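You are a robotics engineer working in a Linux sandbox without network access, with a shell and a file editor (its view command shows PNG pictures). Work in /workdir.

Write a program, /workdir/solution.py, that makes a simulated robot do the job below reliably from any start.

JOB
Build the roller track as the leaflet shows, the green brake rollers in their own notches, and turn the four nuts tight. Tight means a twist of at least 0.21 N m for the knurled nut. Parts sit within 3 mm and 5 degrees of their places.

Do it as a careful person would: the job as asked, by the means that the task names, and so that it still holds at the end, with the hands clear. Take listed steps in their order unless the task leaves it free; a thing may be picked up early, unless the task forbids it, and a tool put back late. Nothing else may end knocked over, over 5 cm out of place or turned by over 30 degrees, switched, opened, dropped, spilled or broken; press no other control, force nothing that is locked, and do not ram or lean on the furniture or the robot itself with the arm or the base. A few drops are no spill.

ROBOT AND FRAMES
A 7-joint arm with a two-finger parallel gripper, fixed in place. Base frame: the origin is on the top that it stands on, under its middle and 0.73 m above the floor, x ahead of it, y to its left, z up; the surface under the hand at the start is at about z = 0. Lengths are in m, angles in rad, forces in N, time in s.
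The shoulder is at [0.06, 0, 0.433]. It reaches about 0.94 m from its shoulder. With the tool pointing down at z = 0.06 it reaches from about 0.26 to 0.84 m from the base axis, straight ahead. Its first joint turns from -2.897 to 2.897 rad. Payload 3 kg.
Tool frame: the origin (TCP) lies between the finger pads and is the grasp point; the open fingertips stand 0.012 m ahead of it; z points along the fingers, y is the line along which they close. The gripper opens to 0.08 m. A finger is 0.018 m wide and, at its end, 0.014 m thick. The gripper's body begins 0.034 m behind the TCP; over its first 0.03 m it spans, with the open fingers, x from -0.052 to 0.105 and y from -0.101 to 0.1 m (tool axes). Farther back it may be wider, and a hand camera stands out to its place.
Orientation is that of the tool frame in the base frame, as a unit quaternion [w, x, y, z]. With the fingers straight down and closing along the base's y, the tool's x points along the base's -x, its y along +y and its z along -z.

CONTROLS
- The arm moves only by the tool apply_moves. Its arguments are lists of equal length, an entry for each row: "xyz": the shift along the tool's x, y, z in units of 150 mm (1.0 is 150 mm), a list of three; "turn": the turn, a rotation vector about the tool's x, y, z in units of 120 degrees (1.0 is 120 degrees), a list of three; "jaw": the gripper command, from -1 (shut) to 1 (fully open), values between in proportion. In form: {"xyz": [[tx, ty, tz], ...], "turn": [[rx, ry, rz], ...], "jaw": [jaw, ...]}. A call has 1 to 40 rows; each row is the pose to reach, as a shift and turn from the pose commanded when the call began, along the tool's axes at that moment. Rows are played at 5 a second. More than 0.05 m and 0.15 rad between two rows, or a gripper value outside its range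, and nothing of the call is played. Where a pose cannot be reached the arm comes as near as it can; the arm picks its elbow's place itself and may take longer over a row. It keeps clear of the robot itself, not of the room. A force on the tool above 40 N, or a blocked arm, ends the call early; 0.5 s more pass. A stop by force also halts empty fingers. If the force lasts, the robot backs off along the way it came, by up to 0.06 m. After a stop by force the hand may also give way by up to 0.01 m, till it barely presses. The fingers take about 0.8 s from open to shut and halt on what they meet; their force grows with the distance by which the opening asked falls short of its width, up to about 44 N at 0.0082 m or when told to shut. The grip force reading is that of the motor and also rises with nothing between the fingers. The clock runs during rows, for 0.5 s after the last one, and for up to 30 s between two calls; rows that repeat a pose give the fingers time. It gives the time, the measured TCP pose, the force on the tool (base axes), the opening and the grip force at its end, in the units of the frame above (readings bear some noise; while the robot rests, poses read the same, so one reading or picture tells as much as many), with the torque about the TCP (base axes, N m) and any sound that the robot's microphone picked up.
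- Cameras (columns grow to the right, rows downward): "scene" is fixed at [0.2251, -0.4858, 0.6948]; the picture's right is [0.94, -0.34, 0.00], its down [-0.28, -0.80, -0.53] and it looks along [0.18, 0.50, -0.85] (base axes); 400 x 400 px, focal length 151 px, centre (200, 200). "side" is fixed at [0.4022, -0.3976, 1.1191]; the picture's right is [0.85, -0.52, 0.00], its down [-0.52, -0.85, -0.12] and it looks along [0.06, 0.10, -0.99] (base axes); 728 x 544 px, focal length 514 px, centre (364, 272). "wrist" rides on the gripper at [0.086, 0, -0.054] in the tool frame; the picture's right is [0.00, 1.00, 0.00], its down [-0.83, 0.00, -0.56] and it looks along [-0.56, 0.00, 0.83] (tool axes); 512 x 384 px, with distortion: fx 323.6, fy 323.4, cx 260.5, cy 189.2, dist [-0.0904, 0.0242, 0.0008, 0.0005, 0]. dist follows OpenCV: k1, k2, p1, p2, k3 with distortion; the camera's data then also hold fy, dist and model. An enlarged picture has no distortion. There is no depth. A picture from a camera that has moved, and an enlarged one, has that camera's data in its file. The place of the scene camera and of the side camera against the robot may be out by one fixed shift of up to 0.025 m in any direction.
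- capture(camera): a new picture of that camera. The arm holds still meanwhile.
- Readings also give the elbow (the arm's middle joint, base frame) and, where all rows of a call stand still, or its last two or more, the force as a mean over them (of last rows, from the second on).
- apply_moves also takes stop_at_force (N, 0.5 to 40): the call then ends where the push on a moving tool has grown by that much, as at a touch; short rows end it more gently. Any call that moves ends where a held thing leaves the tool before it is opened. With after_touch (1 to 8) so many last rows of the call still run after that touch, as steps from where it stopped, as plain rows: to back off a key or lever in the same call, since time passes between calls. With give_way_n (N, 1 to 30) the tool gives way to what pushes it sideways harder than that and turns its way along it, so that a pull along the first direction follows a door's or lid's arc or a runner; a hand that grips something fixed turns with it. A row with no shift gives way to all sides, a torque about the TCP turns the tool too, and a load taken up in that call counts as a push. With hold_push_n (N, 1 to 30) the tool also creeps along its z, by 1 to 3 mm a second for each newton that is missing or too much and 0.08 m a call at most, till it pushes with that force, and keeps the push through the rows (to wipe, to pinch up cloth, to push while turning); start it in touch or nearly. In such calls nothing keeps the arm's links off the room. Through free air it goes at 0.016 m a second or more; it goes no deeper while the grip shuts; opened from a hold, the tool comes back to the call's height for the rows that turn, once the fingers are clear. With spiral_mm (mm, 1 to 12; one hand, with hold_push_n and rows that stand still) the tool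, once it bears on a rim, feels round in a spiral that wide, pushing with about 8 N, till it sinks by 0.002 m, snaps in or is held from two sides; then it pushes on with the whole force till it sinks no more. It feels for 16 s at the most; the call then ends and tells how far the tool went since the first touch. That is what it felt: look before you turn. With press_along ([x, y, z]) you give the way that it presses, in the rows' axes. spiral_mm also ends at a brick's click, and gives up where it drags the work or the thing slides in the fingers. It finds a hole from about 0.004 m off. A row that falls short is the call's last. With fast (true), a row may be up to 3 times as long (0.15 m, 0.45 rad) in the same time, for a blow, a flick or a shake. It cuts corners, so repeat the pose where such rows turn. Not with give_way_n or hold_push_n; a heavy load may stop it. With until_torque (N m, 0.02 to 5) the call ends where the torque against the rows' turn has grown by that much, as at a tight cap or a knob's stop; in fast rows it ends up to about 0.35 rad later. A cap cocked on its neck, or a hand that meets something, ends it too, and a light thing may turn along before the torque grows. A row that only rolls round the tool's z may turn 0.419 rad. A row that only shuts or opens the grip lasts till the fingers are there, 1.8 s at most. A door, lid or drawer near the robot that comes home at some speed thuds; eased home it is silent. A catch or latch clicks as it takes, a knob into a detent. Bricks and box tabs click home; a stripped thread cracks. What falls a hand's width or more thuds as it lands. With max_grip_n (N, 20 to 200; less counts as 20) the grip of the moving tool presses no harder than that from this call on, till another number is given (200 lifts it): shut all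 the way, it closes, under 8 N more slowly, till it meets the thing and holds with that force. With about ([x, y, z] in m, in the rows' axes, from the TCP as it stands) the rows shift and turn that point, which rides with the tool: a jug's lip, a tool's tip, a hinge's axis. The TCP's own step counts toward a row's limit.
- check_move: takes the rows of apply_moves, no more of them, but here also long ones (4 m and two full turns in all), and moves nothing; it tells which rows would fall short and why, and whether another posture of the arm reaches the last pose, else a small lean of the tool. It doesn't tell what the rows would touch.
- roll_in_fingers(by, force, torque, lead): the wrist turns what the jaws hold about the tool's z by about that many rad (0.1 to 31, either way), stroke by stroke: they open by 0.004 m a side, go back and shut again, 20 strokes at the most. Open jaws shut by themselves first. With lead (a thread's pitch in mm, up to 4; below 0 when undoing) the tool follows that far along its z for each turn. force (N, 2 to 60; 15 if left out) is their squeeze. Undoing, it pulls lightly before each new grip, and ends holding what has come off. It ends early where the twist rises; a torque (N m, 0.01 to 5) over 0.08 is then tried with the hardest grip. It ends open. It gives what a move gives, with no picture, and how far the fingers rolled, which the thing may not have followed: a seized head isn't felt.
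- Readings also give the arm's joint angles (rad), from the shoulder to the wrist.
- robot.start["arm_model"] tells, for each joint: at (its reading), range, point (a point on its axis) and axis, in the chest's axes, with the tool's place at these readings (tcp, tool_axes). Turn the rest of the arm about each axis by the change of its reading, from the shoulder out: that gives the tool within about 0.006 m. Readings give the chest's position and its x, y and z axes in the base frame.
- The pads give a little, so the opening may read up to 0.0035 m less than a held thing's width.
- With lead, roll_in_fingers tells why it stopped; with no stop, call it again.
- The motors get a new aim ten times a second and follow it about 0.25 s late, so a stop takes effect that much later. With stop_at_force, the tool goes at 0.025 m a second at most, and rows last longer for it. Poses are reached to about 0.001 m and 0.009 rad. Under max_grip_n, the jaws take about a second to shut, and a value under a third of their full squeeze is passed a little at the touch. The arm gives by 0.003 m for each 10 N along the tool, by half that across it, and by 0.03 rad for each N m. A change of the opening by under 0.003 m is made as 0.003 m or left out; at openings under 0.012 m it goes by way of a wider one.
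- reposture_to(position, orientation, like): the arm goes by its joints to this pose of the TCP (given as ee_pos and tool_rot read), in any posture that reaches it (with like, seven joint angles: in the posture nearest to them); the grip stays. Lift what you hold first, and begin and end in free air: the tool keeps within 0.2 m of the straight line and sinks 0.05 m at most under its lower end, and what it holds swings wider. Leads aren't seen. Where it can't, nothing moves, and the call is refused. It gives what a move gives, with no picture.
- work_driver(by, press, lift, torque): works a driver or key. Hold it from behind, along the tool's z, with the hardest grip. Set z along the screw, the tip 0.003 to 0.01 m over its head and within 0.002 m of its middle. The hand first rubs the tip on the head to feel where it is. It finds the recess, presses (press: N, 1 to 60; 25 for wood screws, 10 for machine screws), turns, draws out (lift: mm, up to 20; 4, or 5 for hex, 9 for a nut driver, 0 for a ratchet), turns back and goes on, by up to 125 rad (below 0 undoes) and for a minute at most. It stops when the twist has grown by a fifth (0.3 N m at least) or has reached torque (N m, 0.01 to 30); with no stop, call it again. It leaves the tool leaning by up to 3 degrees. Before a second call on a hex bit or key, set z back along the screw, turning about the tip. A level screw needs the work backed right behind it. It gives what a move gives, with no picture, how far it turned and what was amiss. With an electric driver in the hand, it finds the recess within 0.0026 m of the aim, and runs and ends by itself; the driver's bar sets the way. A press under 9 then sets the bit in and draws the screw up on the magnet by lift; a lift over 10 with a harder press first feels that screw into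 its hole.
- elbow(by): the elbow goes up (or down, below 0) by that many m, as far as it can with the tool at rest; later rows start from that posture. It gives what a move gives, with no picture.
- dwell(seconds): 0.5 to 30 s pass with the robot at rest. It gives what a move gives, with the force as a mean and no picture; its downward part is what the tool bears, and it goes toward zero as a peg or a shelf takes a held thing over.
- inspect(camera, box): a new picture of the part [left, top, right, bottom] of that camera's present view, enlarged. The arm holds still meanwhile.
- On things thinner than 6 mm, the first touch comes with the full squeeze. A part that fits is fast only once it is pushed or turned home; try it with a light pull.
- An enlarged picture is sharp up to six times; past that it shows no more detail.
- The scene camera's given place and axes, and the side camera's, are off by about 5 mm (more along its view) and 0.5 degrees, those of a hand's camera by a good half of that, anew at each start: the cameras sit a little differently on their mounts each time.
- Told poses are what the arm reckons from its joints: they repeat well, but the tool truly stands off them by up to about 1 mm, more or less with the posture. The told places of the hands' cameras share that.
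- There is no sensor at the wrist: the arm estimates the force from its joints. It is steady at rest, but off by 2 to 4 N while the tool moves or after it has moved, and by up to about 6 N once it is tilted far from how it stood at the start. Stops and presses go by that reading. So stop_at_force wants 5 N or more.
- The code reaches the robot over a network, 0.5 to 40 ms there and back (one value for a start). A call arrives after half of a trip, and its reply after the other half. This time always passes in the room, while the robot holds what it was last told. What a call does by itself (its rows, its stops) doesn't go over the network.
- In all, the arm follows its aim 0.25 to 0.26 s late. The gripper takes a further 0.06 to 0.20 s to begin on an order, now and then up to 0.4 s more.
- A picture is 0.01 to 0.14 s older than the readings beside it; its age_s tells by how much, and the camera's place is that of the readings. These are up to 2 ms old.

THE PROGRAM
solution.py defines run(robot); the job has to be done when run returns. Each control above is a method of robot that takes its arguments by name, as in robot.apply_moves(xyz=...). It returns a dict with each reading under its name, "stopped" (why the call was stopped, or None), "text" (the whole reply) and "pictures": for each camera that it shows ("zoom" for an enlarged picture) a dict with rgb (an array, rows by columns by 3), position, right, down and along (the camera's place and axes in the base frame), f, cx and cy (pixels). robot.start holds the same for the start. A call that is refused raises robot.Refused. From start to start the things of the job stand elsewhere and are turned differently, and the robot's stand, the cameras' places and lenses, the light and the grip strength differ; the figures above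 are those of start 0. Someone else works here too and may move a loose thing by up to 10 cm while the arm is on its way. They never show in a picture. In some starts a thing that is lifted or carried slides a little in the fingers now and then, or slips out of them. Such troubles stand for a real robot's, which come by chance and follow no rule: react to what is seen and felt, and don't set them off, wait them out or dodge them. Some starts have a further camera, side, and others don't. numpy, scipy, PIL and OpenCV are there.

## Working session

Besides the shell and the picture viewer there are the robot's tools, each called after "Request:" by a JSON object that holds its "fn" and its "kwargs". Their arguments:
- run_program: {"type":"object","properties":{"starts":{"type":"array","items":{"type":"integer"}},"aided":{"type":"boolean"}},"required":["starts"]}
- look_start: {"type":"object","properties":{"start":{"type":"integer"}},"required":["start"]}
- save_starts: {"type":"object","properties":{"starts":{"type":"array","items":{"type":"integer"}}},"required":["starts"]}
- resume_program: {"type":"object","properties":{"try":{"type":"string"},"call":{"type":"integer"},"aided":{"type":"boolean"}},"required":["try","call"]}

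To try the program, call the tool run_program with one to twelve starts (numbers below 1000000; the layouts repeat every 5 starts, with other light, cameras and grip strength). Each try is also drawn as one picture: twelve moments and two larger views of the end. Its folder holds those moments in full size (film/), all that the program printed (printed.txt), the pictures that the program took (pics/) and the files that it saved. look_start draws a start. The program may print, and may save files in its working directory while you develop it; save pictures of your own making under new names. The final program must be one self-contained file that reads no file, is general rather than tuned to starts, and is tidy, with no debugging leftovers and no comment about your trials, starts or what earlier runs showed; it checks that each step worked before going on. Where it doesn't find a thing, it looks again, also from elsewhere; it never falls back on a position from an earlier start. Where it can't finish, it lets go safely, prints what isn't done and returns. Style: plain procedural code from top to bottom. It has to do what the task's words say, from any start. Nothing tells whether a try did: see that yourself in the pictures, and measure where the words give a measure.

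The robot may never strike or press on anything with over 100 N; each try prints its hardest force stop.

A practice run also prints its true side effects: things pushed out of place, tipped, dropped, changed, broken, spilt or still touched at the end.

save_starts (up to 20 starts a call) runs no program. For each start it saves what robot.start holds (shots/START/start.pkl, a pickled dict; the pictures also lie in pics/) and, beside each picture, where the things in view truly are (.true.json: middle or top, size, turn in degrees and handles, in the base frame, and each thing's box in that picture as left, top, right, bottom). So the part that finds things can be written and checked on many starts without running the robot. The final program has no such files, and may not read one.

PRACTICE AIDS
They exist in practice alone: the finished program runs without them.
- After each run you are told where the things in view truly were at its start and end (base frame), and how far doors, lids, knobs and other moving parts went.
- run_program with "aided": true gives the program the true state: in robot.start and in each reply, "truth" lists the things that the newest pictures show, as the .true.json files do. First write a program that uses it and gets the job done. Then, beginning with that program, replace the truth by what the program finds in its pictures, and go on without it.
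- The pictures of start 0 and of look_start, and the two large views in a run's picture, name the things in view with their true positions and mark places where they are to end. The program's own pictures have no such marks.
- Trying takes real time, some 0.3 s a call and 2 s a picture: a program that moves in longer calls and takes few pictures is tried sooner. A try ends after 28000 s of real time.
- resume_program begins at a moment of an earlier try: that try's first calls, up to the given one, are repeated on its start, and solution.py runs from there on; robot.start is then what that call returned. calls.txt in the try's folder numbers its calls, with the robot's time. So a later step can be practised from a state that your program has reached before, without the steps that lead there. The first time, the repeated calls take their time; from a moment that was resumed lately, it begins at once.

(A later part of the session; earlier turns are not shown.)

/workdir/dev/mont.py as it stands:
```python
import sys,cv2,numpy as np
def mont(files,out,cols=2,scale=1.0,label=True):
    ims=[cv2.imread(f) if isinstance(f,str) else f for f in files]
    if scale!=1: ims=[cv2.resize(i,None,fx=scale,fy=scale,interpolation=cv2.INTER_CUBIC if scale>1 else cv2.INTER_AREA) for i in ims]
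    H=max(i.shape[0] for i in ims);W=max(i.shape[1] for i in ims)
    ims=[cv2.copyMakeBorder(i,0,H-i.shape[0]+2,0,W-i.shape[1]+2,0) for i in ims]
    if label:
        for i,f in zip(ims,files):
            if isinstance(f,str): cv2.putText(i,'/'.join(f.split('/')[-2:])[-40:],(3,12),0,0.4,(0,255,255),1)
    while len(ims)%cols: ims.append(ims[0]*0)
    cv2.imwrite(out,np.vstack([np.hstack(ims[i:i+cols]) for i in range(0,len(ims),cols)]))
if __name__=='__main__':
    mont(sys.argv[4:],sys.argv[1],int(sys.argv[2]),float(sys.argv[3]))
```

```bash
cd /workdir; cat dev/p2_see.py
```

```text
# ---------------------------------------------------------------- seeing

def as_view(shot, camera):
    u, _, vt = np.linalg.svd(np.c_[shot['right'], shot['down'], shot['along']])
    told = np.eye(4)
    told[:3, :3] = u @ vt
    told[:3, 3] = shot['position']
    if camera == 'wrist':
        told[:3, 3] = now['tool'][:3, 3] + told[:3, :3] @ LENS_IN_CAMERA_AXES
    rgb = cv2.GaussianBlur(shot['rgb'].astype(np.float32), (0, 0), 0.6)
    tone = np.log(cv2.GaussianBlur(rgb, (0, 0), 0.6) + 3)
    white = now['white'].setdefault(camera, np.median(tone.reshape(-1, 3), 0))
    fingers = [(way, low - 0.002, high + 0.002) for way, low, high in blocks(now['tool'], finger_solids(now['width']))]
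    return dict(rgb=rgb, tone=tone - white, told=told, camera=told @ now['mount'] if camera == 'wrist' else told,
                f=shot['f'], centre=np.array([shot['cx'], shot['cy']]) - 0.5, fingers=fingers)


def look(robot, camera='wrist', window=None):
    """An undistorted picture of the camera's whole view, or of a window of it."""
    height, width = now['shapes'][camera]
    reply = robot.inspect(camera=camera, box=window or [0, 0, width, height])
    return as_view(reply['pictures']['zoom'], camera)


def look_closer(robot, view, uv):
    """An enlarged picture round these pixels of a whole view of the hand camera."""
    height, width = now['shapes']['wrist']
    size = np.array([width, height])
    half = size / 2 * np.clip(1.5 * (np.ptp(uv, axis=0) / size).max(), 1 / 6, 1)
    middle = view['centre'] + 1.04 * ((uv.min(0) + uv.max(0)) / 2 - view['centre'])
    middle = np.clip(middle, half, size - half)
    return look(robot, window=[int(v) for v in (*(middle - half), *(middle + half))])


def pixels(view, in_camera):
    return view['f'] * in_camera[..., :2] / in_camera[..., 2:] + view['centre']


def project(view, points):
    return pixels(view, apply(inv(view['camera']), points))


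def on_plane(view, uv, height):
    """Where the lines of sight through these pixels meet a level plane."""
    rays = np.c_[(uv - view['centre']) / view['f'], np.ones(len(uv))] @ view['camera'][:3, :3].T
    eye = view['camera'][:3, 3]
    return eye + rays * ((height - eye[2]) / np.minimum(rays[:, 2], -1e-3))[:, None]


def sample(image, uv, mode=cv2.INTER_LINEAR):
    uv = uv.astype(np.float32)
    return cv2.remap(image, uv[..., 0], uv[..., 1], mode, borderMode=cv2.BORDER_REPLICATE)


def coloured(tone, colour):
    red, blue = tone[..., 0] - tone[..., 1], tone[..., 2] - tone[..., 1]
    if colour == 'blue':
        return (blue - red > 0.4) & (blue > 0.15)
    if colour == 'yellow':
        return (blue < -0.62) & (red > 0) & (red < 0.6)
    if colour == 'red':
        return (red > 0.7) & (blue > -0.4)
    if colour == 'green':
        return (red < -0.4) & (blue < -0.1)
    return (np.abs(red) < 0.17) & (np.abs(blue) < 0.2)


def silhouette(view, to_camera, solid):
    """The corners of a convex solid's outline, in its own axes and in the picture."""
    depth = apply(to_camera, solid)[:, 2] - 0.015
    front = depth > 0
    if not front.any():
        return None
    if not front.all():
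        a, b = solid[front][:, None], solid[~front][None]
        share = depth[front][:, None] / (depth[front][:, None] - depth[~front][None])
        solid = np.vstack([solid[front], (a + (b - a) * share[..., None]).reshape(-1, 3)])
    uv = pixels(view, apply(to_camera, solid))
    order = cv2.convexHull(uv.astype(np.float32), returnPoints=False)[:, 0]
    return solid[order], uv[order]


def cover(view, T, solids):
    """The pixels that these solids fill."""
    mask = np.zeros(view['rgb'].shape[:2], np.uint8)
    for solid in solids:
        hull = silhouette(view, inv(view['camera']) @ T, solid)
        if hull is not None:
            cv2.fillConvexPoly(mask, np.round(hull[1] * 8).astype(np.int32), 1, shift=3)
    return mask


def outline(view, T, solid):
    """Points evenly spread on a solid's outline: in its axes, in the picture, and the way outward."""
    to_camera = inv(view['camera']) @ T
    hull = silhouette(view, to_camera, solid)
    if hull is None:
        return np.zeros((0, 3)), np.zeros((0, 2)), np.zeros((0, 2))
    corners, uv = (np.vstack([h, h[:1]]) for h in hull)
    depth = apply(to_camera, corners)[:, 2]
    run = np.r_[0, np.cumsum(norm(np.diff(uv, axis=0), axis=1))]
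    spacing = np.clip(run[-1] / 30, 2, 5)
    at = np.arange(spacing / 2, run[-1], spacing)
    k = np.searchsorted(run, at) - 1
    t = (at - run[k]) / (run[k + 1] - run[k])
    t = t * depth[k] / (t * depth[k] + (1 - t) * depth[k + 1])
    points = corners[k] + (corners[k + 1] - corners[k]) * t[:, None]
    along = uv[k + 1] - uv[k]
    along /= norm(along, axis=1, keepdims=True)
    return points, pixels(view, apply(to_camera, points)), along[:, ::-1] * (1, -1)


def hidden(view, points, obstacles):
    """Tells which points lie behind an obstacle."""
    eye = view['camera'][:3, 3]
    behind = np.zeros(len(points), bool)
    for way, low, high in obstacles:
        start = apply(way, eye)
        ray = apply(way, points) - start + 1e-12
        a, b = (low - start) / ray, (high - start) / ray
        enter, leave = np.minimum(a, b).max(1), np.maximum(a, b).min(1)
        behind |= (enter < leave) & (leave > 0) & (enter < 1 - 0.002 / norm(ray, axis=1))
    return behind


def nearest_edges(view, uv, outward, tint, reach):
    """Searches across an outline for a step in colour; gives its offset and whether there is one."""
    steps = np.arange(-reach - 5, reach + 6)
    line = uv[:, None] + outward[:, None] * steps[None, :, None]
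    along = outward[:, None, ::-1] * (1, -1)
    profile = np.mean([sample(view['rgb'], line + along * by) for by in (-1.5, 0, 1.5)], 0)
    tone = np.log(profile + 6)
    step = (tone[:, 3:-7] + tone[:, 4:-6] - tone[:, 6:-4] - tone[:, 7:-3]) / 2
    if tint is None:
        slope = (tone[:, :-10] - tone[:, 3:-7] + tone[:, 7:-3] - tone[:, 10:]) / 2
        shade = np.maximum(np.abs(step.mean(2)) - np.abs(slope.mean(2)), 0)
        strength = np.minimum(0.7 * shade, 0.3) + 1.6 * norm(step - step.mean(2, keepdims=True), axis=2)
    else:
        strength = step @ np.array(tint, float)
    best = np.argmax(strength * (1 - 0.4 * (steps[5:-5] / reach) ** 2), 1)
    rows = np.arange(len(best))
    window = profile[rows[:, None], best[:, None] + np.arange(11)]
    inner, outer = window[:, 1:3].mean(1), window[:, 8:10].mean(1)
    inside = np.einsum('nkc,nc->n', window[:, 3:8] - outer[:, None], inner - outer)
    inside = inside / (((inner - outer) ** 2).sum(1) + 1e-6) - 2.5
    found = strength[rows, best] > (0.07 if tint is None else 0.15)
    return steps[5:-5][best] + np.where(np.abs(inside) < 1.5, inside, 0), found


def edges(view, part, T, reach, obstacles):
    """Pairs the points of a part's outline that should show with the edges found near them."""
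    eye = apply(inv(T), view['camera'][:3, 3])
    height, width = view['rgb'].shape[:2]
    filled = cover(view, T, part['solids'])
    marks = [mark for mark, facing in part['marks'] if (eye - mark[0]) @ facing > 0.2 * norm(eye - mark[0])]
    pairs = [(np.zeros((0, 3)), np.zeros((0, 2)), np.zeros((0, 2)), np.zeros(0, bool))]
    for solid, is_mark in [(s, False) for s in part['solids']] + [(m, True) for m in marks]:
        points, uv, outward = outline(view, T, solid)
        shown = (uv > 6).all(1) & (uv < (width - 7, height - 7)).all(1)
        shown &= ~hidden(view, apply(T, points), view['fingers'] + obstacles)
        if shown.any() and not is_mark:
            along = outward[:, ::-1] * (1, -1)
            beside = np.stack([uv + outward * a + along * b for a in (2.5, 5) for b in (-2, 0, 2)], 1)
            shown &= ~sample(filled, beside, cv2.INTER_NEAREST).any(1)
        if shown.any():
            points, uv, outward = points[shown], uv[shown], outward[shown]
            offset, found = nearest_edges(view, uv, outward, DARK if is_mark else part['tint'], reach)
            pairs.append((points, uv + outward * offset[:, None], outward, found))
    return [np.concatenate(column) for column in zip(*pairs)]


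def misfit(view, T, pairs):
    points, uv, outward, found = pairs
    return np.where(found, ((project(view, apply(T, points)) - uv) * outward).sum(1), 1e3)


def solve(residuals, x, play, scales):
    """Robust least squares over several views; play tells how far from zero each unknown may lie."""
    free = np.flatnonzero(play)
    prior = 1 / np.asarray(play, float)[free] ** 2
    scale = np.concatenate([np.full(len(r), s) for r, s in zip(residuals(x), scales)])
    x = x.copy()
    for _ in range(4):
        r = np.concatenate(residuals(x))
        J = np.stack([np.concatenate(residuals(x + 1e-6 * np.eye(len(x))[k])) - r for k in free], 1) / 1e-6
        weight = 0.25 / (1 + (r / scale) ** 2) ** 2
        x[free] -= np.linalg.solve(J.T @ (J * weight[:, None]) + np.diag(prior), J.T @ (weight * r) + prior * x[free])
    return x


def fit(views, part, guess, play, obstacles=(), slack=0.015):
    """The pose near the guess at which a part's outline lies on the edges, and how well it does.

    Besides the pose, each view may show the part a little too thick or thin. The agreement is the
    share of the outline that is matched, in the worst view, with the part's ends counting double.
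    """
    x = np.zeros(6 + len(views))
    scales = [view['f'] / distance(guess, view['camera']) for view in views]
    for share in (1, 0.6, 0.3, 0, 0):
        reaches = [int(np.clip(share * slack * scale, 3, 40)) for scale in scales]
        T = guess @ pose(x[:3], x[3:6])
        pairs = [edges(view, part, T, reach, list(obstacles)) for view, reach in zip(views, reaches)]
        if min(found.sum() for *_, found in pairs) < 12:
            return guess, 0.0

        def residuals(x):
            T = guess @ pose(x[:3], x[3:6])
            return [misfit(v, T, p) + swell for v, p, swell in zip(views, pairs, x[6:])]

        x = solve(residuals, x, list(play) + [0.5] * len(views), [reach / 2 for reach in reaches])
    agreement = []
    for r, (points, *_), scale in zip(residuals(x), pairs, scales):
        matched = np.abs(r) < max(1.2, 0.0006 * scale)
        at_end = np.abs(points[:, 0]) > 0.39 * part['size'][0]
        agreement.append((matched.mean() + (matched[at_end].mean() if at_end.sum() > 8 else matched.mean())) / 2)
    return guess @ pose(x[:3], x[3:6]), min(agreement)


def calibrate(views, frame):
    """Finds the hand camera's true mounting together with the frame's pose."""
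    play = [0.02, 0.02, 0, 0, 0, 0.1] + [0.004] * 3 + [0.006] * 3 + [0.5]
    x = np.zeros(13)
    for reach in (16, 10, 6, 4, 3):
        pairs = [edges(view, FRAME, frame @ pose(x[:3], x[3:6]), reach, []) for view in views]

        def residuals(x):
            T, mount = frame @ pose(x[:3], x[3:6]), pose(x[6:9], x[9:12])
            return [misfit(dict(v, camera=v['told'] @ mount), T, p) + x[12] for v, p in zip(views, pairs)]

        x = solve(residuals, x, play, [reach / 2] * len(views))
        now['mount'] = pose(x[6:9], x[9:12])
        for view in views:
            view['camera'] = view['told'] @ now['mount']
    return frame @ pose(x[:3], x[3:6]), np.mean(np.abs(np.concatenate(residuals(x))) < 1.2)


def blobs(mask, least):
    """The outlines of a mask's patches, as pixels."""
    contours, _ = cv2.findContours(mask.astype(np.uint8), cv2.RETR_EXTERNAL, cv2.CHAIN_APPROX_NONE)
    return [c[:, 0].astype(float) for c in contours if cv2.contourArea(c) >= least]


def guesses_by_colour(view, part, known):
    """Rough poses from the patches that have a part's colour and about its length."""
    mask = cv2.morphologyEx((coloured(view['tone'], part['colour']) & ~known).astype(np.uint8),
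                            cv2.MORPH_CLOSE, np.ones((3, 3), np.uint8))
    height = part['rest']
    length, width = part['size']
    guesses = []
    for uv in blobs(mask, 25):
        flat = on_plane(view, uv, height + (0.02 if part is FRAME else 0))[:, :2]
        middle, sides, angle = cv2.minAreaRect(flat.astype(np.float32))
        if 0.6 * length < max(sides) < 1.2 * length + 0.02 and 0.5 * width < min(sides) < width + 0.45 * length + 0.01:
            yaw = np.radians(angle) + (QUARTER if sides[0] < sides[1] else 0)
            guesses.append(level((*middle, height), yaw))
    return guesses


def guesses_by_edges(view, part, known, centre):
    """Rough poses of rollers: pairs of parallel edges with the right colour between them."""
    cell, n = 0.0015, 321
    height = 0.028
    grid = (np.stack(np.meshgrid(np.arange(n), np.arange(n)), -1) - n // 2) * cell + centre[:2]
    in_camera = apply(inv(view['camera']), np.dstack([grid, np.full((n, n), height)]))
    in_camera[..., 2] = np.maximum(in_camera[..., 2], 1e-3)
    uv = pixels(view, in_camera)
    shown = (uv > 0).all(2) & (uv < view['rgb'].shape[1::-1]).all(2)
    tone = sample(view['tone'], uv)
    own = coloured(tone, part['colour']) & shown & (sample(known.astype(np.uint8), uv, cv2.INTER_NEAREST) == 0)
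    tone = tone - 0.6 * tone.mean(2, keepdims=True)
    gx, gy = (cv2.Sobel(tone, cv2.CV_32F, *axis) / 4 * shown[..., None] for axis in ((1, 0), (0, 1)))
    xx, xy, yy = (gx * gx).sum(2), (gx * gy).sum(2), (gy * gy).sum(2)
    best, best_yaw = np.zeros((n, n), np.float32), np.zeros((n, n))
    for degrees in range(0, 180, 3):
        c, s = np.cos(np.radians(degrees)), np.sin(np.radians(degrees))
        along = np.sqrt(np.abs(c * c * xx + 2 * c * s * xy + s * s * yy))
        across = np.sqrt(np.abs(s * s * xx - 2 * c * s * xy + c * c * yy))
        maps = np.dstack([np.clip(across - 2 * along, 0, 0.1) * 10, np.clip(along, 0, 0.15) / 0.15, own])
        turn = cv2.getRotationMatrix2D((n // 2, n // 2), degrees, 1)
        side, end, body = cv2.split(cv2.warpAffine(maps.astype(np.float32), turn, (n, n)))
        side = cv2.dilate(cv2.blur(side, (75, 1)), np.ones((3, 1), np.uint8))
        tips = cv2.dilate(cv2.blur(end, (1, 13)), np.ones((1, 9), np.uint8))
        score = np.minimum(np.roll(side, 9, 0), np.roll(side, -9, 0)) * cv2.blur(body, (81, 11)) ** 2
        score *= (0.3 + (np.roll(tips, 44, 1) + np.roll(tips, -44, 1)) / 2) * (1 - cv2.blur(end, (75, 9)))
        score = cv2.warpAffine(score, turn, (n, n), flags=cv2.WARP_INVERSE_MAP | cv2.INTER_LINEAR)
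        best_yaw[score > best] = np.radians(degrees)
        best = np.maximum(best, score)
    guesses = []
    while best.max() > 0.12 and len(guesses) < 8:
        at = np.unravel_index(best.argmax(), best.shape)
        guesses.append(level((*grid[at], height), best_yaw[at]))
        near = np.abs((grid - grid[at]) @ guesses[-1][:2, :2])
        best[(near[..., 0] < 0.09) & (near[..., 1] < 0.014)] = 0
    return guesses


def obstacles(without=None):
    """All that is known to stand on the bench, but for a loose thing at the given pose."""
    things = now['placed'] + [(part, T) for part, T in now['loose'] if without is None or distance(T, without) > 0.018]
    studs = [box((x - 0.004, x + 0.004), (y - 0.004, y + 0.004), (0, STUD_TOP)) for x, y in STUDS]
    found = blocks(now['frame'], FRAME['solids'] + studs)
    for part, T in things:
        found += blocks(T, part['solids'])
    for part, T in now['nests'] + now['loose']:
        if abs(T[2, 3] - part['rest']) < 0.005:
            found += blocks(level((*T[:2, 3], part['rest']), heading(T)), part['nest'])
    return found


def detect(view, part):
    """The poses of the loose parts of one kind in a picture."""
    known = cover(view, now['tool'], finger_solids(now['width']))
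    for other, T in now['placed']:
        known |= cover(view, T, other['solids'])
    known = cv2.dilate(known, np.ones((5, 5), np.uint8)) > 0
    if part['spin'] == 0:
        guesses = guesses_by_edges(view, part, known, on_plane(view, view['centre'][None], 0.02)[0])
    else:
        guesses = guesses_by_colour(view, part, known)
    fits = [fit([view], part, T, np.multiply(part['play'], (1, 1, 0.3, 1, 0.3, 1)), obstacles(T), 0.008) for T in guesses]
    found = []
    for T, agreement in sorted(fits, key=lambda pair: -pair[1]):
        taken = found + [U for _, U in now['placed']]
        if agreement > 0.6 and -0.01 < T[2, 3] < 0.09 and all(distance(T, U) > 0.022 for U in taken):
            found.append(T)
    return found


def in_sight(view, points):
    """Tells whether all these points are in the picture and clear of the fingers."""
    height, width = view['rgb'].shape[:2]
    uv = project(view, points)
    inside = (uv > 8).all() and (uv < (width - 8, height - 8)).all()
    return inside and (apply(inv(view['camera']), points)[:, 2] > 0).all() and not hidden(view, points, view['fingers']).any()


def ends(part, T):
    return apply(T, [(s * part['size'][0] / 2, 0, 0) for s in SIDES])


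def take_stock(view, parts):
    """Brings the list of loose parts up to date with what a picture shows."""
    for part in parts:
        found = detect(view, part)
        whole = [T for T in found if in_sight(view, ends(part, T))]
        kept = [(kind, T) for kind, T in now['loose'] if kind is not part
                or not (in_sight(view, ends(part, T)) or any(overlap(part, T, U) for U in whole))]
        cut = [T for T in found if not any(overlap(part, T, U) for U in whole + [U for kind, U in kept if kind is part])]
        now['loose'] = kept + [(part, T) for T in whole + cut]


def overlap(part, A, B):
    """Tells whether two sightings of a kind of part are of the same one."""
    along, across, _ = np.abs(difference(A, B)[0])
    return across < 0.018 and along < max(0.018, part['size'][0] / 2)


# ---------------------------------------------------------------- the leaflet

def read_drawing(view):
    """The green rollers' notches, if the picture's middle shows the track drawn from above."""
    tone = view['tone']
    masks = {colour: coloured(tone, colour) for colour in ('yellow', 'green', 'blue')}
    masks['red'] = (tone[..., 0] - tone[..., 1] > 0.5) & (tone[..., 2] - tone[..., 1] > -0.35)
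    ink = cv2.dilate(np.any(list(masks.values()), axis=0).astype(np.uint8), np.ones((9, 9), np.uint8))
    middle = np.array(ink.shape[::-1]) / 2
    patches = [uv for uv in blobs(ink, 5000) if cv2.pointPolygonTest(uv.astype(np.float32), tuple(middle), False) > 0]
    if not patches:
        return None
    drawing = cv2.fillPoly(np.zeros_like(ink), [patches[0].astype(np.int32)], 1) > 0
    rails, reds, greens = (sorted(blobs(masks[c] & drawing, 60), key=len)[::-1] for c in ('yellow', 'red', 'green'))
    if len(rails) < 2 or not reds or len(greens) < 2:
        return None
    hull = cv2.convexHull(np.vstack(rails).astype(np.float32))[:, 0]
    rectangle = cv2.boxPoints(cv2.minAreaRect(hull))
    corners = np.array([hull[np.argmin(norm(hull - corner, axis=1))] for corner in rectangle])
    if norm(corners[0] - corners[1]) < norm(corners[1] - corners[2]):
        corners = np.roll(corners, 1, axis=0)
    plan = cv2.getPerspectiveTransform(corners, np.float32([(-0.2, -0.091), (0.2, -0.091), (0.2, 0.091), (-0.2, 0.091)]))
    red, *greens = (cv2.perspectiveTransform(uv[None], plan)[0] for uv in reds[:1] + greens[:2])
    places = np.array([(uv.min(0) + uv.max(0)) / 2 for uv in [red] + greens])
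    places[:, 0] *= np.sign(places[0, 0])
    notches = [int(np.argmin(np.abs(NOTCHES - x))) for x in places[1:, 0]]
    errors = places - [(x, 0) for x in (SLOT, *NOTCHES[notches])]
    square = all(np.ptp(uv[:, 0]) < 0.036 and np.ptp(uv[:, 1]) > 0.11 for uv in greens)
    return sorted(notches) if square and np.abs(errors).max() < 0.009 and notches[0] != notches[1] else None


def drawings(view):
    """The outlines of the patches of print that hold both yellow and green, the greenest first."""
    yellow, green, blue = (coloured(view['tone'], colour) for colour in ('yellow', 'green', 'blue'))
    ink = cv2.morphologyEx((yellow | green | blue).astype(np.uint8), cv2.MORPH_CLOSE, np.ones((3, 3), np.uint8))
    found = []
    for uv in blobs(ink, 300):
        patch = cv2.fillPoly(np.zeros_like(ink), [uv.astype(np.int32)], 1) > 0
        if (yellow & patch).sum() > 40 and 20 < (green & patch).sum() < patch.sum() / 3:
            found.append(((green & patch).sum(), uv))
    return [uv for _, uv in sorted(found, key=lambda pair: -pair[0])]
```

```bash
cd /workdir; cat dev/p3_move.py
```

```text
# ---------------------------------------------------------------- moving

def note(reply):
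    w, x, y, z = reply['tool_rot']
    now['tool'] = pose(reply['ee_pos'], Rotation.from_quat([x, y, z, w]).as_rotvec())
    now['width'] = reply['width']
    return reply


def hand(place, yaw, tilt=0.0):
    """The tool pointing down, its camera facing along yaw; tilt turns the camera further down."""
    return level(place, yaw) @ pose(turn=(0, tilt, 0)) @ DOWN


def facing(tool):
    return heading(tool @ DOWN)


def viewpoint(target, away, yaw, tilt=0.0):
    """The tool pose from which the camera has a target in the middle of its picture."""
    return hand(target - apply(hand((0, 0, 0), yaw, tilt), LENS + away * SIGHT), yaw, tilt)


def within_reach(tool):
    """The pose moved toward or away from the shoulder, till the arm is neither folded nor stretched."""
    outward = (tool[:3, 3] - SHOULDER) * (1, 1, 0)
    outward /= norm(outward)
    for _ in range(80):
        to_shoulder = SHOULDER - apply(tool, (0, 0, -0.207))
        lengthwise = to_shoulder @ tool[:3, 2]
        span = np.hypot(norm(to_shoulder - lengthwise * tool[:3, 2]) - 0.088, lengthwise)
        if 0.195 < span < 0.705:
            break
        tool = pose(outward * (0.003 if span < 0.4 else -0.003)) @ tool
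    return tool


def rows_through(start, stations, step):
    rows = []
    for station in stations:
        shift, turn = difference(start, station)
        count = max(1, int(np.ceil(max(norm(shift) / step, norm(turn) / 0.13))))
        rows += [start @ pose(shift * k / count, turn * k / count) for k in range(1, count + 1)]
        start = station
    return rows


def as_rows(start, rows):
    steps = [difference(start, row) for row in rows]
    return dict(xyz=[(shift / 0.15).tolist() for shift, _ in steps],
                turn=[(turn / np.radians(120)).tolist() for _, turn in steps], jaw=[now['jaw']] * len(rows))


def move(robot, *stations, step=0.04, **options):
    """Moves the tool on straight lines through these poses; tells why it stopped, if it did."""
    start = now['tool']
    rows = rows_through(start, stations, step)
    while rows:
        reply = note(robot.apply_moves(**as_rows(start, rows[:40]), **options))
        if reply['stopped']:
            break
        start, rows = rows[:40][-1], rows[40:]
    return reply['stopped']


def settle(robot, goal):
    """Corrects the tool's pose till it is as near to the goal as the arm can aim."""
    for attempt in range(5):
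        shift, turn = difference(now['tool'], goal)
        ease = 1 + attempt / 8
        if norm(shift[:2]) < 0.0006 * ease and abs(shift[2]) < 0.0012 and np.abs(turn).max() < 0.005 * ease:
            break
        move(robot, now['tool'] @ pose(shift, turn * (np.abs(turn) > 0.004)), step=0.02)
    return distance(now['tool'], goal) < 0.003


def clear_height():
    """The tool's height at which the fingers and what they hold pass over the work."""
    part = now['held'] and now['held']['part']
    below = part['rise'] - part['solids'][0][:, 2].min() if part else 0.012
    return 0.095 + below


def over(tool):
    return raised(tool, max(0.0, clear_height() - tool[2, 3]))


def route(goal):
    """Up, across and down to the goal, round the places that the arm cannot reach."""
    rows = rows_through(now['tool'], [over(now['tool']), over(goal), goal], 0.035)
    return [within_reach(row) for row in rows[:-1]] + [goal]


def travel(robot, goal):
    """Goes over the work to a pose; if the arm's posture bars the way, backs away from its base first."""
    carrying = now['held'] is not None
    for _ in range(3):
        move(robot, *route(goal))
        shift, turn = difference(now['tool'], goal)
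        if norm(shift) < 0.006 and norm(turn) < 0.04:
            return True
        if carrying and not holding():
            return False
        outward = (now['tool'][:3, 3] - SHOULDER) * (1, 1, 0)
        move(robot, within_reach(over(pose(outward * (0.4 / norm(outward) - 1) / 2) @ now['tool'])))
    return False


def reachable(robot, *stations):
    rows = rows_through(now['tool'], [within_reach(over(stations[0])), *stations], 0.1)
    return 'short' not in robot.check_move(**as_rows(now['tool'], rows[-40:]))['text']


def jaws(robot, opening):
    now['jaw'] = float(np.clip(opening / 0.04 - 1, -1, 1))
    move(robot, now['tool'])


def holding():
    """Tells from the opening whether the fingers still have the part."""
    if now['held'] and not -0.004 < now['width'] - now['held']['part']['size'][1] < 0.003:
        return False
    return now['held'] is not None


def lower(robot, height, step=0.001):
    """Lowers the tool gently till it touches or has reached a height."""
    return move(robot, raised(now['tool'], height - now['tool'][2, 3]), step=step, stop_at_force=9)


def surface_points(solids, spacing):
    points = []
    for solid in solids:
        axes = [np.linspace(a, b, 2 + int((b - a) / spacing)) for a, b in zip(solid.min(0), solid.max(0))]
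        points.append(np.array(list(itertools.product(*axes))))
    return np.vstack(points)


def clearance(points, obstacles):
    """The least distance from these points to the obstacles; below zero inside one."""
    least = 1.0
    for way, low, high in obstacles:
        out = np.abs(apply(way, points) - (low + high) / 2) - (high - low) / 2
        least = min(least, (norm(np.maximum(out, 0), axis=1) + np.minimum(out.max(1), 0)).min())
    return least
```

```bash
cd /workdir; cat dev/p4_job.py; cat dev/off.py; cat dev/o7.py
```

```text
# ---------------------------------------------------------------- finding things

def on_bench(along, back, height=0.0):
    """A point given along the frame and behind it, as the hand faces it."""
    return apply(level(now['frame'][:2, 3].tolist() + [0], now['ahead'] - QUARTER), (along, back, height))


def look_at(robot, target, away, yaw, tilt=0.0):
    travel(robot, within_reach(viewpoint(target, away, yaw, tilt)))
    return look(robot)


def frames_in(view):
    return guesses_by_colour(view, FRAME, np.zeros(view['rgb'].shape[:2], bool))


def find_frame(robot):
    """Finds the frame and, from several sides of it, calibrates the hand camera."""
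    hints = [T[:3, 3] for T in frames_in(look(robot, 'scene'))]
    sweep = [np.array([np.cos(a), np.sin(a), 0]) * 0.55 for a in (-0.4, -1.0, 0.2, 0.8)]
    for place in hints + sweep:
        tool = within_reach(viewpoint(place, 0.45, QUARTER, 0.45))
        move(robot, raised(now['tool'], max(0.0, 0.38 - now['tool'][2, 3])), raised(tool, max(0.0, 0.38 - tool[2, 3])))
        views = [look(robot)]
        for rough in frames_in(views[0]):
            now['frame'], agreement = fit(views[:1], FRAME, rough, (0.03, 0.03, 0.01, 0, 0, 0.1))
            if agreement < 0.5:
                continue
            now['ahead'] = heading(now['frame']) % np.pi - QUARTER
            now['ahead'] += np.pi if now['ahead'] < YAWS[1] - np.pi else 0
            for along, away, turn, tilt in ((0.08, 0.3, -2.3, 0.3), (-0.05, 0.24, -QUARTER, 0), (0.1, 0.22, 0, 0), (-0.11, 0.22, 0, 0)):
                views.append(look_at(robot, on_bench(along, 0, 0.03), away, now['ahead'] + turn, tilt))
            flips = [level((*now['frame'][:2, 3], 0), heading(now['frame']) + turn) for turn in (0, np.pi)]
            best = max(flips, key=lambda T: calibrate(views, T)[1])
            now['frame'], agreement = calibrate(views, best)
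            if agreement > 0.8:
                return True
            now['mount'] = np.eye(4)
            break
    return False


def read_leaflet(robot):
    """The notches of the green rollers, counted from the end stop."""
    for along, back, away, turn in ((0, 0.23, 0.42, 0), (0.15, 0.2, 0.36, 0.2), (-0.15, 0.2, 0.36, -0.2), (0.3, 0.3, 0.5, -0.5)):
        view = look_at(robot, on_bench(along, back, 0.12), away, now['ahead'] + turn)
        for uv in drawings(view)[:4]:
            notches = read_drawing(look_closer(robot, view, uv))
            if notches:
                return notches
    return None


def survey(robot, parts, wanted=None):
    """Looks over the bench for loose parts; ends early once one of a wanted kind is seen."""
    near = [(0.33, -0.07, 0.4, 0.45), (0, -0.05, 0.45, 0.45), (-0.37, -0.1, 0.38, 0.25)]
    far = [(-0.37, -0.3, 0.42, 0.45), (0, -0.35, 0.42, 0.45), (0.25, -0.28, 0.4, 0.45)]
    for along, back, away, tilt in near + (far if wanted else []):
        take_stock(look_at(robot, on_bench(along, back), away, now['ahead'], tilt), parts)
        if wanted and loose(wanted):
            break


def loose(part):
    return [T for kind, T in now['loose'] if kind is part]


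def forget(T):
    now['loose'] = [(kind, U) for kind, U in now['loose'] if distance(T, U) > 0.018]


def grip_pose(part, T):
    return T @ pose((0, 0, part['rise'])) @ DOWN


def turned_for_hand(part, T, liked):
    """Of the poses that look the same for a part, the one that the hand takes best, facing near liked."""
    turns = [liked - heading(T)] if part is NUT else [0, np.pi]
    options = [T @ level((0, 0, 0), turn) for turn in turns]
    return min(options, key=lambda U: abs(heading(U) - liked) + (0 if YAWS[0] < heading(U) < YAWS[1] else 9))


def overlook(robot, part, T):
    """A picture of a whole part from above its near end and a little to its side."""
    T = turned_for_hand(part, T, now['ahead'] - (0.7 if part is not NUT else 0))
    length = part['size'][0]
    side = 0.04 if apply(inv(T), SHOULDER)[1] < 0 else -0.04
    if part is RAIL:
        side = 0.05 if apply(inv(T), now['frame'][:3, 3])[1] < 0 else -0.05
    eye = apply(level(T[:3, 3], heading(T)), (-length / 2 - 0.045, side, max(0.18, 0.6 * length)))
    travel(robot, within_reach(hand(eye - apply(hand((0, 0, 0), heading(T)), LENS), heading(T))))
    return look(robot)


def locate(robot, part, hint):
    """Looks for a loose part near the hint and, failing that, round about and all over the bench."""
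    for attempt in range(8):
        if hint is not None:
            view = overlook(robot, part, hint)
            take_stock(view, [part] + {NUT['name']: [], STOP['name']: [NUT]}.get(part['name'], [p for p in (STEEL, GREEN) if part['spin'] == 0 and p is not part]))
            seen = [T for T in loose(part) if overlap(part, T, hint)]
            if seen and distance(seen[0], hint) < 0.025 and in_sight(view, ends(part, seen[0])):
                return seen[0], view
            if not seen:
                before = loose(part)
                take_stock(look_at(robot, hint[:3, 3] * (1, 1, 0), 0.38, now['ahead'], 0.3), [part])
                seen = [T for T in loose(part) if not any(overlap(part, T, U) for U in before)]
            if seen:
                hint = min(seen, key=lambda T: distance(T, hint))
                continue
        if not loose(part):
            survey(robot, [part], part)
        if not loose(part):
            break
        hint = next_of(part)
    return None, None


def next_of(part):
    """The loose part to fetch next: the outermost, but a green roller leaves room for leaning over the next."""
    spans = [norm(T[:2, 3] - SHOULDER[:2]) for T in loose(part)]
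    return loose(part)[int(np.argmin(spans) if part is GREEN else np.argmax(spans))] if spans else None


# ---------------------------------------------------------------- picking up

def grips(part, T):
    """The ways to take a part, each as its cost, the tool's pose in the part's axes and the opening."""
    turns = np.arange(-12, 12) * np.pi / 12 if part is NUT else (0, np.pi)
    leans = (0, 0.12, -0.12, 0.25, -0.25, 0.38, -0.38, 0.46, -0.46, 0.54, -0.54) if part['spin'] == 0 else (0,)
    tilts = (0, -0.15, -0.3, -0.4, -0.5) if part is NUT else (0,)
    for turn, lean, tilt in itertools.product(turns, leans, tilts):
        grip = grip_pose(part, level((0, 0, 0), turn) @ pose(turn=(lean, tilt, 0)))
        yaw = facing(T @ grip)
        if YAWS[0] < yaw < YAWS[1]:
            for spare, cost in ((0.012, 0), (0.007, 0.03), (0.004, 0.1)):
                yield cost + abs(lean) + 2 * abs(tilt) + 0.05 * abs(yaw - now['ahead'] + 0.4), grip, part['size'][1] + spare


def choose_grip(robot, part, T):
    """The best grip that keeps the hand off its surroundings and that the arm can reach."""
    near = obstacles(T) + blocks(np.eye(4), STAND)
    near = [block for block in near if clearance(T[None, :3, 3], [block]) < 0.15]
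    body = surface_points(HAND, 0.012)
    options = []
    for cost, grip, opening in grips(part, T):
        fingers = surface_points(finger_solids(opening), 0.008)
        room = min(clearance(apply(T @ grip, body), near) - 0.002, clearance(apply(T @ grip, fingers), near))
        if room > -0.003:
            options.append((cost + 60 * max(0.0, 0.002 - room), grip, opening))
    refused = []
    for _, grip, opening in sorted(options, key=lambda option: option[0]):
        if len(refused) < 40 and not any(np.allclose(grip, other) for other in refused):
            if reachable(robot, raised(T @ grip, 0.03), T @ grip):
                return grip, opening
            refused.append(grip)
    return None, None


def pick(robot, part, T, first_view):
    """Takes a located part, after a last look from just above it."""
    T, _ = fit([first_view], part, T, part['play'], obstacles(T), 0.003)
    grip, opening = choose_grip(robot, part, T)
    if grip is None or not travel(robot, raised(T @ grip, 0.035)):
        return False
    T, agreement = fit([first_view, look(robot)], part, T, part['play'], obstacles(T), 0.006)
    if agreement < 0.5:
        return False
    goal = T @ grip
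    jaws(robot, opening)
    settle(robot, raised(goal, 0.03))
    lower(robot, goal[2, 3], step=0.004)
    if now['tool'][2, 3] < goal[2, 3] + 0.003:
        jaws(robot, 0)
        now['held'] = dict(part=part, pose=inv(now['tool']) @ T, origin=T)
        if holding():
            now['held']['pose'] = in_fingers(part, now['held']['pose'])
            now['nests'].append((part, T))
            forget(T)
            return True
        now['held'] = None
        jaws(robot, max(opening, now['width'] + 0.006))
    move(robot, raised(now['tool'], 0.035))
    return False


def in_fingers(part, held):
    """A held part's pose in the tool's axes, centred and squared by the fingers."""
    axis = held[:3, 2] if part is NUT else held[:3, 0] * -np.sign(held[0, 0])
    pitch = np.arctan2(-axis[0], -axis[2]) if part is NUT else np.arctan2(axis[2], -axis[0])
    return pose(held[:3, 3] * (1, 0, 1)) @ DOWN @ pose(turn=(0, pitch, 0))


# ---------------------------------------------------------------- putting in

def let_go(robot):
    """Opens the fingers just enough, and draws them straight out."""
    jaws(robot, now['held']['part']['size'][1] + (0.004 if now['held']['part']['spin'] == 0 else 0.009))
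    now['held'] = None
    move(robot, raised(now['tool'], 0.03), step=0.015)
    jaws(robot, 0.08)


def see_held(view):
    """Measures how the held part lies in the fingers."""
    held = now['held']
    part = held['part']
    play = (0 if part is RAIL else 0.005, 0.001, 0.005, 0, 0.1, 0 if part is NUT else 0.01)
    T, agreement = fit([view], part, now['tool'] @ held['pose'], play, slack=0.008)
    if agreement > 0.5:
        held['pose'] = inv(now['tool']) @ T
    return agreement > 0.5


def feel_in(robot, part, height):
    """Presses lightly and feels round till the held part sinks to its depth."""
    move(robot, now['tool'], now['tool'], hold_push_n=12, spiral_mm=7)
    if part is RAIL and holding() and now['tool'][2, 3] > height + 0.003:
        swings = [level((0, 0, 0), turn) for turn in (0.025, -0.025, 0)]
        move(robot, *[now['tool'] @ swing for swing in swings for _ in range(5)], hold_push_n=12)


def insert(robot, seat):
    """Carries the held part to a seat, given in the frame's axes, and lowers it in."""
    part = now['held']['part']
    liked = now['ahead'] - (QUARTER if part is RAIL else 0)
    seat = inv(now['frame']) @ turned_for_hand(part, now['frame'] @ seat, liked)
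    for attempt in range(3):
        travel(robot, over(now['frame'] @ seat @ inv(now['held']['pose'])))
        if not holding():
            return False
        view = look(robot)
        see_held(view)
        in_front = obstacles()[len(FRAME['solids']):] + blocks(now['tool'] @ now['held']['pose'], part['solids'])
        frame, agreement = fit([view], FRAME, now['frame'], (0.0002, 0.0002, 0, 0, 0, 0.0003), in_front, 0.002)
        goal = (frame if agreement > 0.6 else now['frame']) @ seat @ inv(now['held']['pose'])
        above = raised(goal, part['entry'] + 0.004)
        move(robot, above, step=0.02)
        if holding() and settle(robot, above):
            lower(robot, goal[2, 3] - 0.004)
            if holding() and now['tool'][2, 3] > goal[2, 3] + 0.003:
                feel_in(robot, part, goal[2, 3])
            if holding() and abs(now['tool'][2, 3] - goal[2, 3]) < 0.003 and distance(now['tool'], goal) < 0.012:
                return True
        if not holding():
            return False
        move(robot, over(now['tool']), step=0.004, stop_at_force=20)
    return False


def put_back(robot):
    """Sets the held part down where it came from."""
    held = now['held']
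    goal = turned_for_hand(held['part'], held['origin'], facing(now['tool'])) @ inv(held['pose'])
    if travel(robot, raised(goal, 0.035)) and holding():
        settle(robot, raised(goal, 0.03))
        lower(robot, goal[2, 3] - 0.003, step=0.002)
    let_go(robot)


def sits_right(robot, part, seat):
    """Checks in a picture that a part lies in its seat."""
    goal = now['frame'] @ seat
    for view in (lambda: look(robot), lambda: overlook(robot, part, goal)):
        T, agreement = fit([view()], part, goal, (0 if part is RAIL else 0.003, 0.003, 0.003, 0, 0.03, 0.03), obstacles(), 0.003)
        shift, turn = difference(goal, T)
        if agreement > 0.5 and np.abs(shift).max() < 0.004 and norm(turn) < 0.05:
            return True
    return False


def tighten(robot, seat):
    """Turns the nut in the fingers down till it is tight."""
    rear = (now['frame'] @ seat)[:2, 3] @ (np.cos(now['ahead']), np.sin(now['ahead'])) > on_bench(0, 0)[:2] @ (np.cos(now['ahead']), np.sin(now['ahead']))
    stroke, lead = (1.2, 0.6) if rear else (2.2, 0.3)
    axis = (now['tool'] @ now['held']['pose'])[:3, 3]
    below = now['tool'][2, 3] - axis[2]
    now['held'] = None
    jaws(robot, 0.038)
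    rolled = 0.0
    while rolled < 60:
        goal = hand((*axis[:2], now['tool'][2, 3]), now['ahead'] + lead)
        move(robot, goal)
        reply = note(robot.roll_in_fingers(by=stroke, force=20, torque=0.3, lead=1.0))
        rolled += reply['fingers rolled']
        if reply['stopped']:
            break
    sunk = now['tool'][2, 3] - below < WALL_TOP + 0.018 + 0.0087 + 0.0025
    move(robot, raised(now['tool'], 0.03))
    jaws(robot, 0.08)
    return sunk and 'torque asked' in (reply['stopped'] or '')


def install(robot, part, seat):
    """Fetches a part of this kind and fits it; what is lost on the way is looked for and fetched again."""
    hint = next_of(part)
    for attempt in range(7):
        jaws(robot, 0.08) if now['jaw'] < 1 else None
        T, view = locate(robot, part, hint)
        if T is None:
            return False
        hint = T
        if not pick(robot, part, T, view):
            continue
        if not insert(robot, seat):
            if holding():
                put_back(robot)
            else:
                hint = level((*now['tool'][:2, 3], part['rest']), facing(now['tool']))
                now['held'] = None
            continue
        if part is NUT:
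            done = tighten(robot, seat)
        else:
            let_go(robot)
            done = sits_right(robot, part, seat)
        if done:
            now['placed'].append((part, now['frame'] @ seat))
            return True
        if part is NUT:
            return False
        hint = now['frame'] @ seat
    return False


# ---------------------------------------------------------------- the job

def steps(greens):
    """The leaflet's steps, each a list of parts with their seats in the frame's axes."""
    order = range(8) if max(greens) >= 7 - min(greens) else range(7, -1, -1)
    rollers = [(GREEN if k in greens else STEEL, level((NOTCHES[k], 0, 0.036), QUARTER)) for k in order]
    stop = [(STOP, level((SLOT, 0, 0.049), QUARTER))]
    rails = [(RAIL, level((0, s * 0.081, WALL_TOP + 0.009))) for s in SIDES]
    nuts = [(NUT, level((x, y, STUD_TOP + 0.0087 - NUT['entry']))) for x, y in STUDS]
    return rollers + stop + rails + nuts


def run(robot):
    note(robot.start)
    now['shapes'] = {camera: shot['rgb'].shape[:2] for camera, shot in robot.start['pictures'].items()}
    if not find_frame(robot):
        print('Not done: the frame was not found.')
        return
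    greens = read_leaflet(robot)
    if greens is None:
        print('Not done: the leaflet could not be read.')
        return
    survey(robot, [STEEL, GREEN, STOP, RAIL, NUT])
    todo = steps(greens)
    while todo and install(robot, *todo[0]):
        todo.pop(0)
    travel(robot, within_reach(hand(on_bench(0, -0.12, 0.25), now['ahead'])))
    print('Not done: ' + ', '.join(part['name'] for part, _ in todo) if todo else 'The track is built and its nuts are tight.')
import sys,pickle,time,glob
sys.path.insert(0,'/workdir/dev')
from mont import mont
for f in ('p1_geo','p2_see','p3_move','p4_job'):
    try: exec(open(f'/workdir/dev/{f}.py').read())
    except FileNotFoundError: pass
np.set_printoptions(precision=4,suppress=True,linewidth=170)
def load(f,camera='wrist'):
    p=pickle.load(open(f,'rb'));st=p['state'];w,x,y,z=st['tool_rot']
    now['tool']=pose(st['ee_pos'],Rotation.from_quat([x,y,z,w]).as_rotvec());now['width']=st['width']
    for k in ('mount','white','table'):
        if k in p: now[k]=p[k]
    v=as_view(p,p.get('which',camera));v['truth']=p.get('truth');v['tool']=now['tool'];v['raw']=p
    return v
def canvas(v): return np.ascontiguousarray(np.clip(v['rgb'][...,::-1],0,255).astype(np.uint8))
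def draw(im,v,part,T,col=(0,255,0),dots=False):
    for s in part['solids']+[m for m,_ in part['marks']]:
        h=silhouette(v,inv(v['camera'])@T,s)
        if h is not None: cv2.polylines(im,[np.round(h[1]*8).astype(np.int32)],True,col,1,cv2.LINE_AA,3)
    if dots:
        P=edges(v,part,T,3,[])
        for u in P[1][P[3]]: cv2.circle(im,tuple(np.round(u*8).astype(int)),6,(0,0,255),-1,cv2.LINE_AA,3)
    return im
def desc(T): return np.r_[T[:3,3]*1e3,np.degrees(Rotation.from_matrix(T[:3,:3]).as_euler('ZYX'))].round(1)
from off import *
cal=pickle.load(open('cal.pkl','rb'));out=[]
for s in range(1,6):
    F,now['mount'],now['white']=cal[s]
    v=load(f'/workdir/runs/013_start{s}/L.pkl');r=[]
    for uv in drawings(v):
        c=(uv.min(0)+uv.max(0))/2;k=1/np.clip(1.5*(np.ptp(uv,axis=0)/[512,384]).max(),1/6,1)
        M=np.array([[k,0,256-k*c[0]],[0,k,192-k*c[1]]]);z=dict(tone=cv2.warpAffine(v['tone'],M,(512,384)))
        r.append((c.round(),read_drawing(z)))
    print(s,r)
```

```bash
cd /workdir; cat dev/e9.py | head -80; cat dev/mont.py; ls runs
```

```text
CAM = np.array([.086, 0, -.054]); AX = np.array([-.562, 0, .827])
def viewpoint(target, dist, yaw, tilt=0., lean=0.):
    T = hand((0, 0, 0), yaw, tilt, lean)
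    return shifted(T, np.array(target) - apply(T, CAM + AX * dist))
def run(robot):
    import pickle
    note(robot.start); now['jaw'] = 1
    H = np.pi / 2
    def shot(name, box=(0, 0, 512, 384), camera='wrist'):
        r = robot.inspect(camera=camera, box=list(box)); pic = r['pictures']['zoom']
        pickle.dump(dict(pic, state={k: v for k, v in now['reply'].items() if k != 'pictures'}, truth=r.get('truth')), open(name + '.pkl', 'wb'))
        cv2.imwrite(name + '.png', pic['rgb'][..., ::-1])
    def go(name, T):
        move(robot, T); off, turn = difference(now['tool'], T)
        if np.linalg.norm(off) > .003 or np.linalg.norm(turn) > .03: print(name, 'short', off.round(3), turn.round(2), now['reply']['joint angles'])
        shot(name)
    shot('scene', (0, 0, 400, 400), 'scene')
    p = now['tool'][:3, 3]
    move(robot, shifted(now['tool'], [0, 0, max(0, .38 - p[2])]))
    go('S1', viewpoint((.47, -.25, 0), .45, H, .45))
    go('S2', viewpoint((.8, -.27, 0), .40, H, .45))
    go('L', viewpoint((.49, .03, .13), .42, H))
    go('C1', viewpoint((.58, -.205, .03), .22, H))
    go('C4', viewpoint((.55, -.205, .03), .3, -.7, .3))
    go('C2', viewpoint((.42, -.205, .03), .24, 0))
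    go('C3', viewpoint((.36, -.205, .03), .22, H))
    go('S3', viewpoint((.1, -.3, 0), .38, H, .25))
    go('R1', hand((.075, -.228, .142), H))
    go('E1', hand((-.045, -.28, .17), H))
    go('N1', hand((.02, -.24, .12), H))
    go('G1', viewpoint((.3, -.39, 0), .33, H, .4))
    go('G2', viewpoint((.68, -.36, 0), .33, H, .4))
    go('R2', hand((.737, -.228, .142), H))
    go('R3', hand((.81, -.228, .142), H, 0, 0))
import sys,cv2,numpy as np
def mont(files,out,cols=2,scale=1.0,label=True):
    ims=[cv2.imread(f) if isinstance(f,str) else f for f in files]
    if scale!=1: ims=[cv2.resize(i,None,fx=scale,fy=scale,interpolation=cv2.INTER_CUBIC if scale>1 else cv2.INTER_AREA) for i in ims]
    H=max(i.shape[0] for i in ims);W=max(i.shape[1] for i in ims)
    ims=[cv2.copyMakeBorder(i,0,H-i.shape[0]+2,0,W-i.shape[1]+2,0) for i in ims]
    if label:
        for i,f in zip(ims,files):
            if isinstance(f,str): cv2.putText(i,'/'.join(f.split('/')[-2:])[-40:],(3,12),0,0.4,(0,255,255),1)
    while len(ims)%cols: ims.append(ims[0]*0)
    cv2.imwrite(out,np.vstack([np.hstack(ims[i:i+cols]) for i in range(0,len(ims),cols)]))
if __name__=='__main__':
    mont(sys.argv[4:],sys.argv[1],int(sys.argv[2]),float(sys.argv[3]))
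002_start1
003_start0
004_start0
005_start0
006_start2
007_start0
008_start3
009_start0
010_start0
011_start0
012_start0
013_start1
013_start2
013_start3
013_start4
013_start5
```

View /workdir/start0/pics/000_side.png

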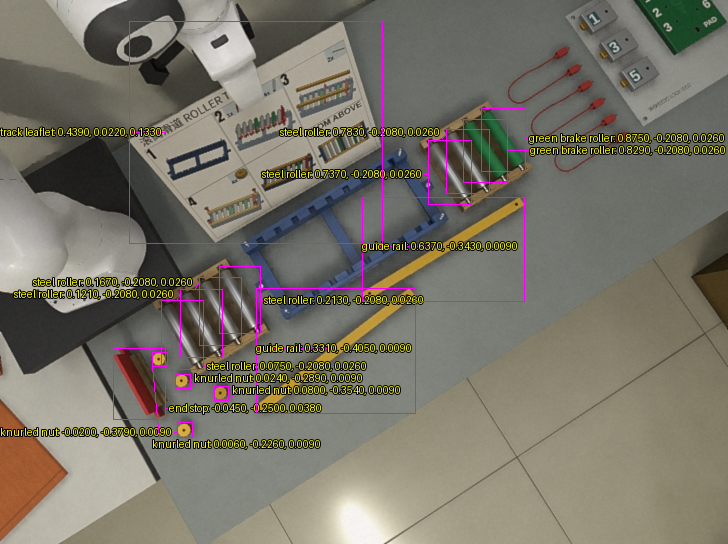

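```bash
cd /workdir; python3 dev/mont.py v/a.png 3 1.0 runs/013_start{1,2,3,4,5}/L.png
```

```text
(no output)
```

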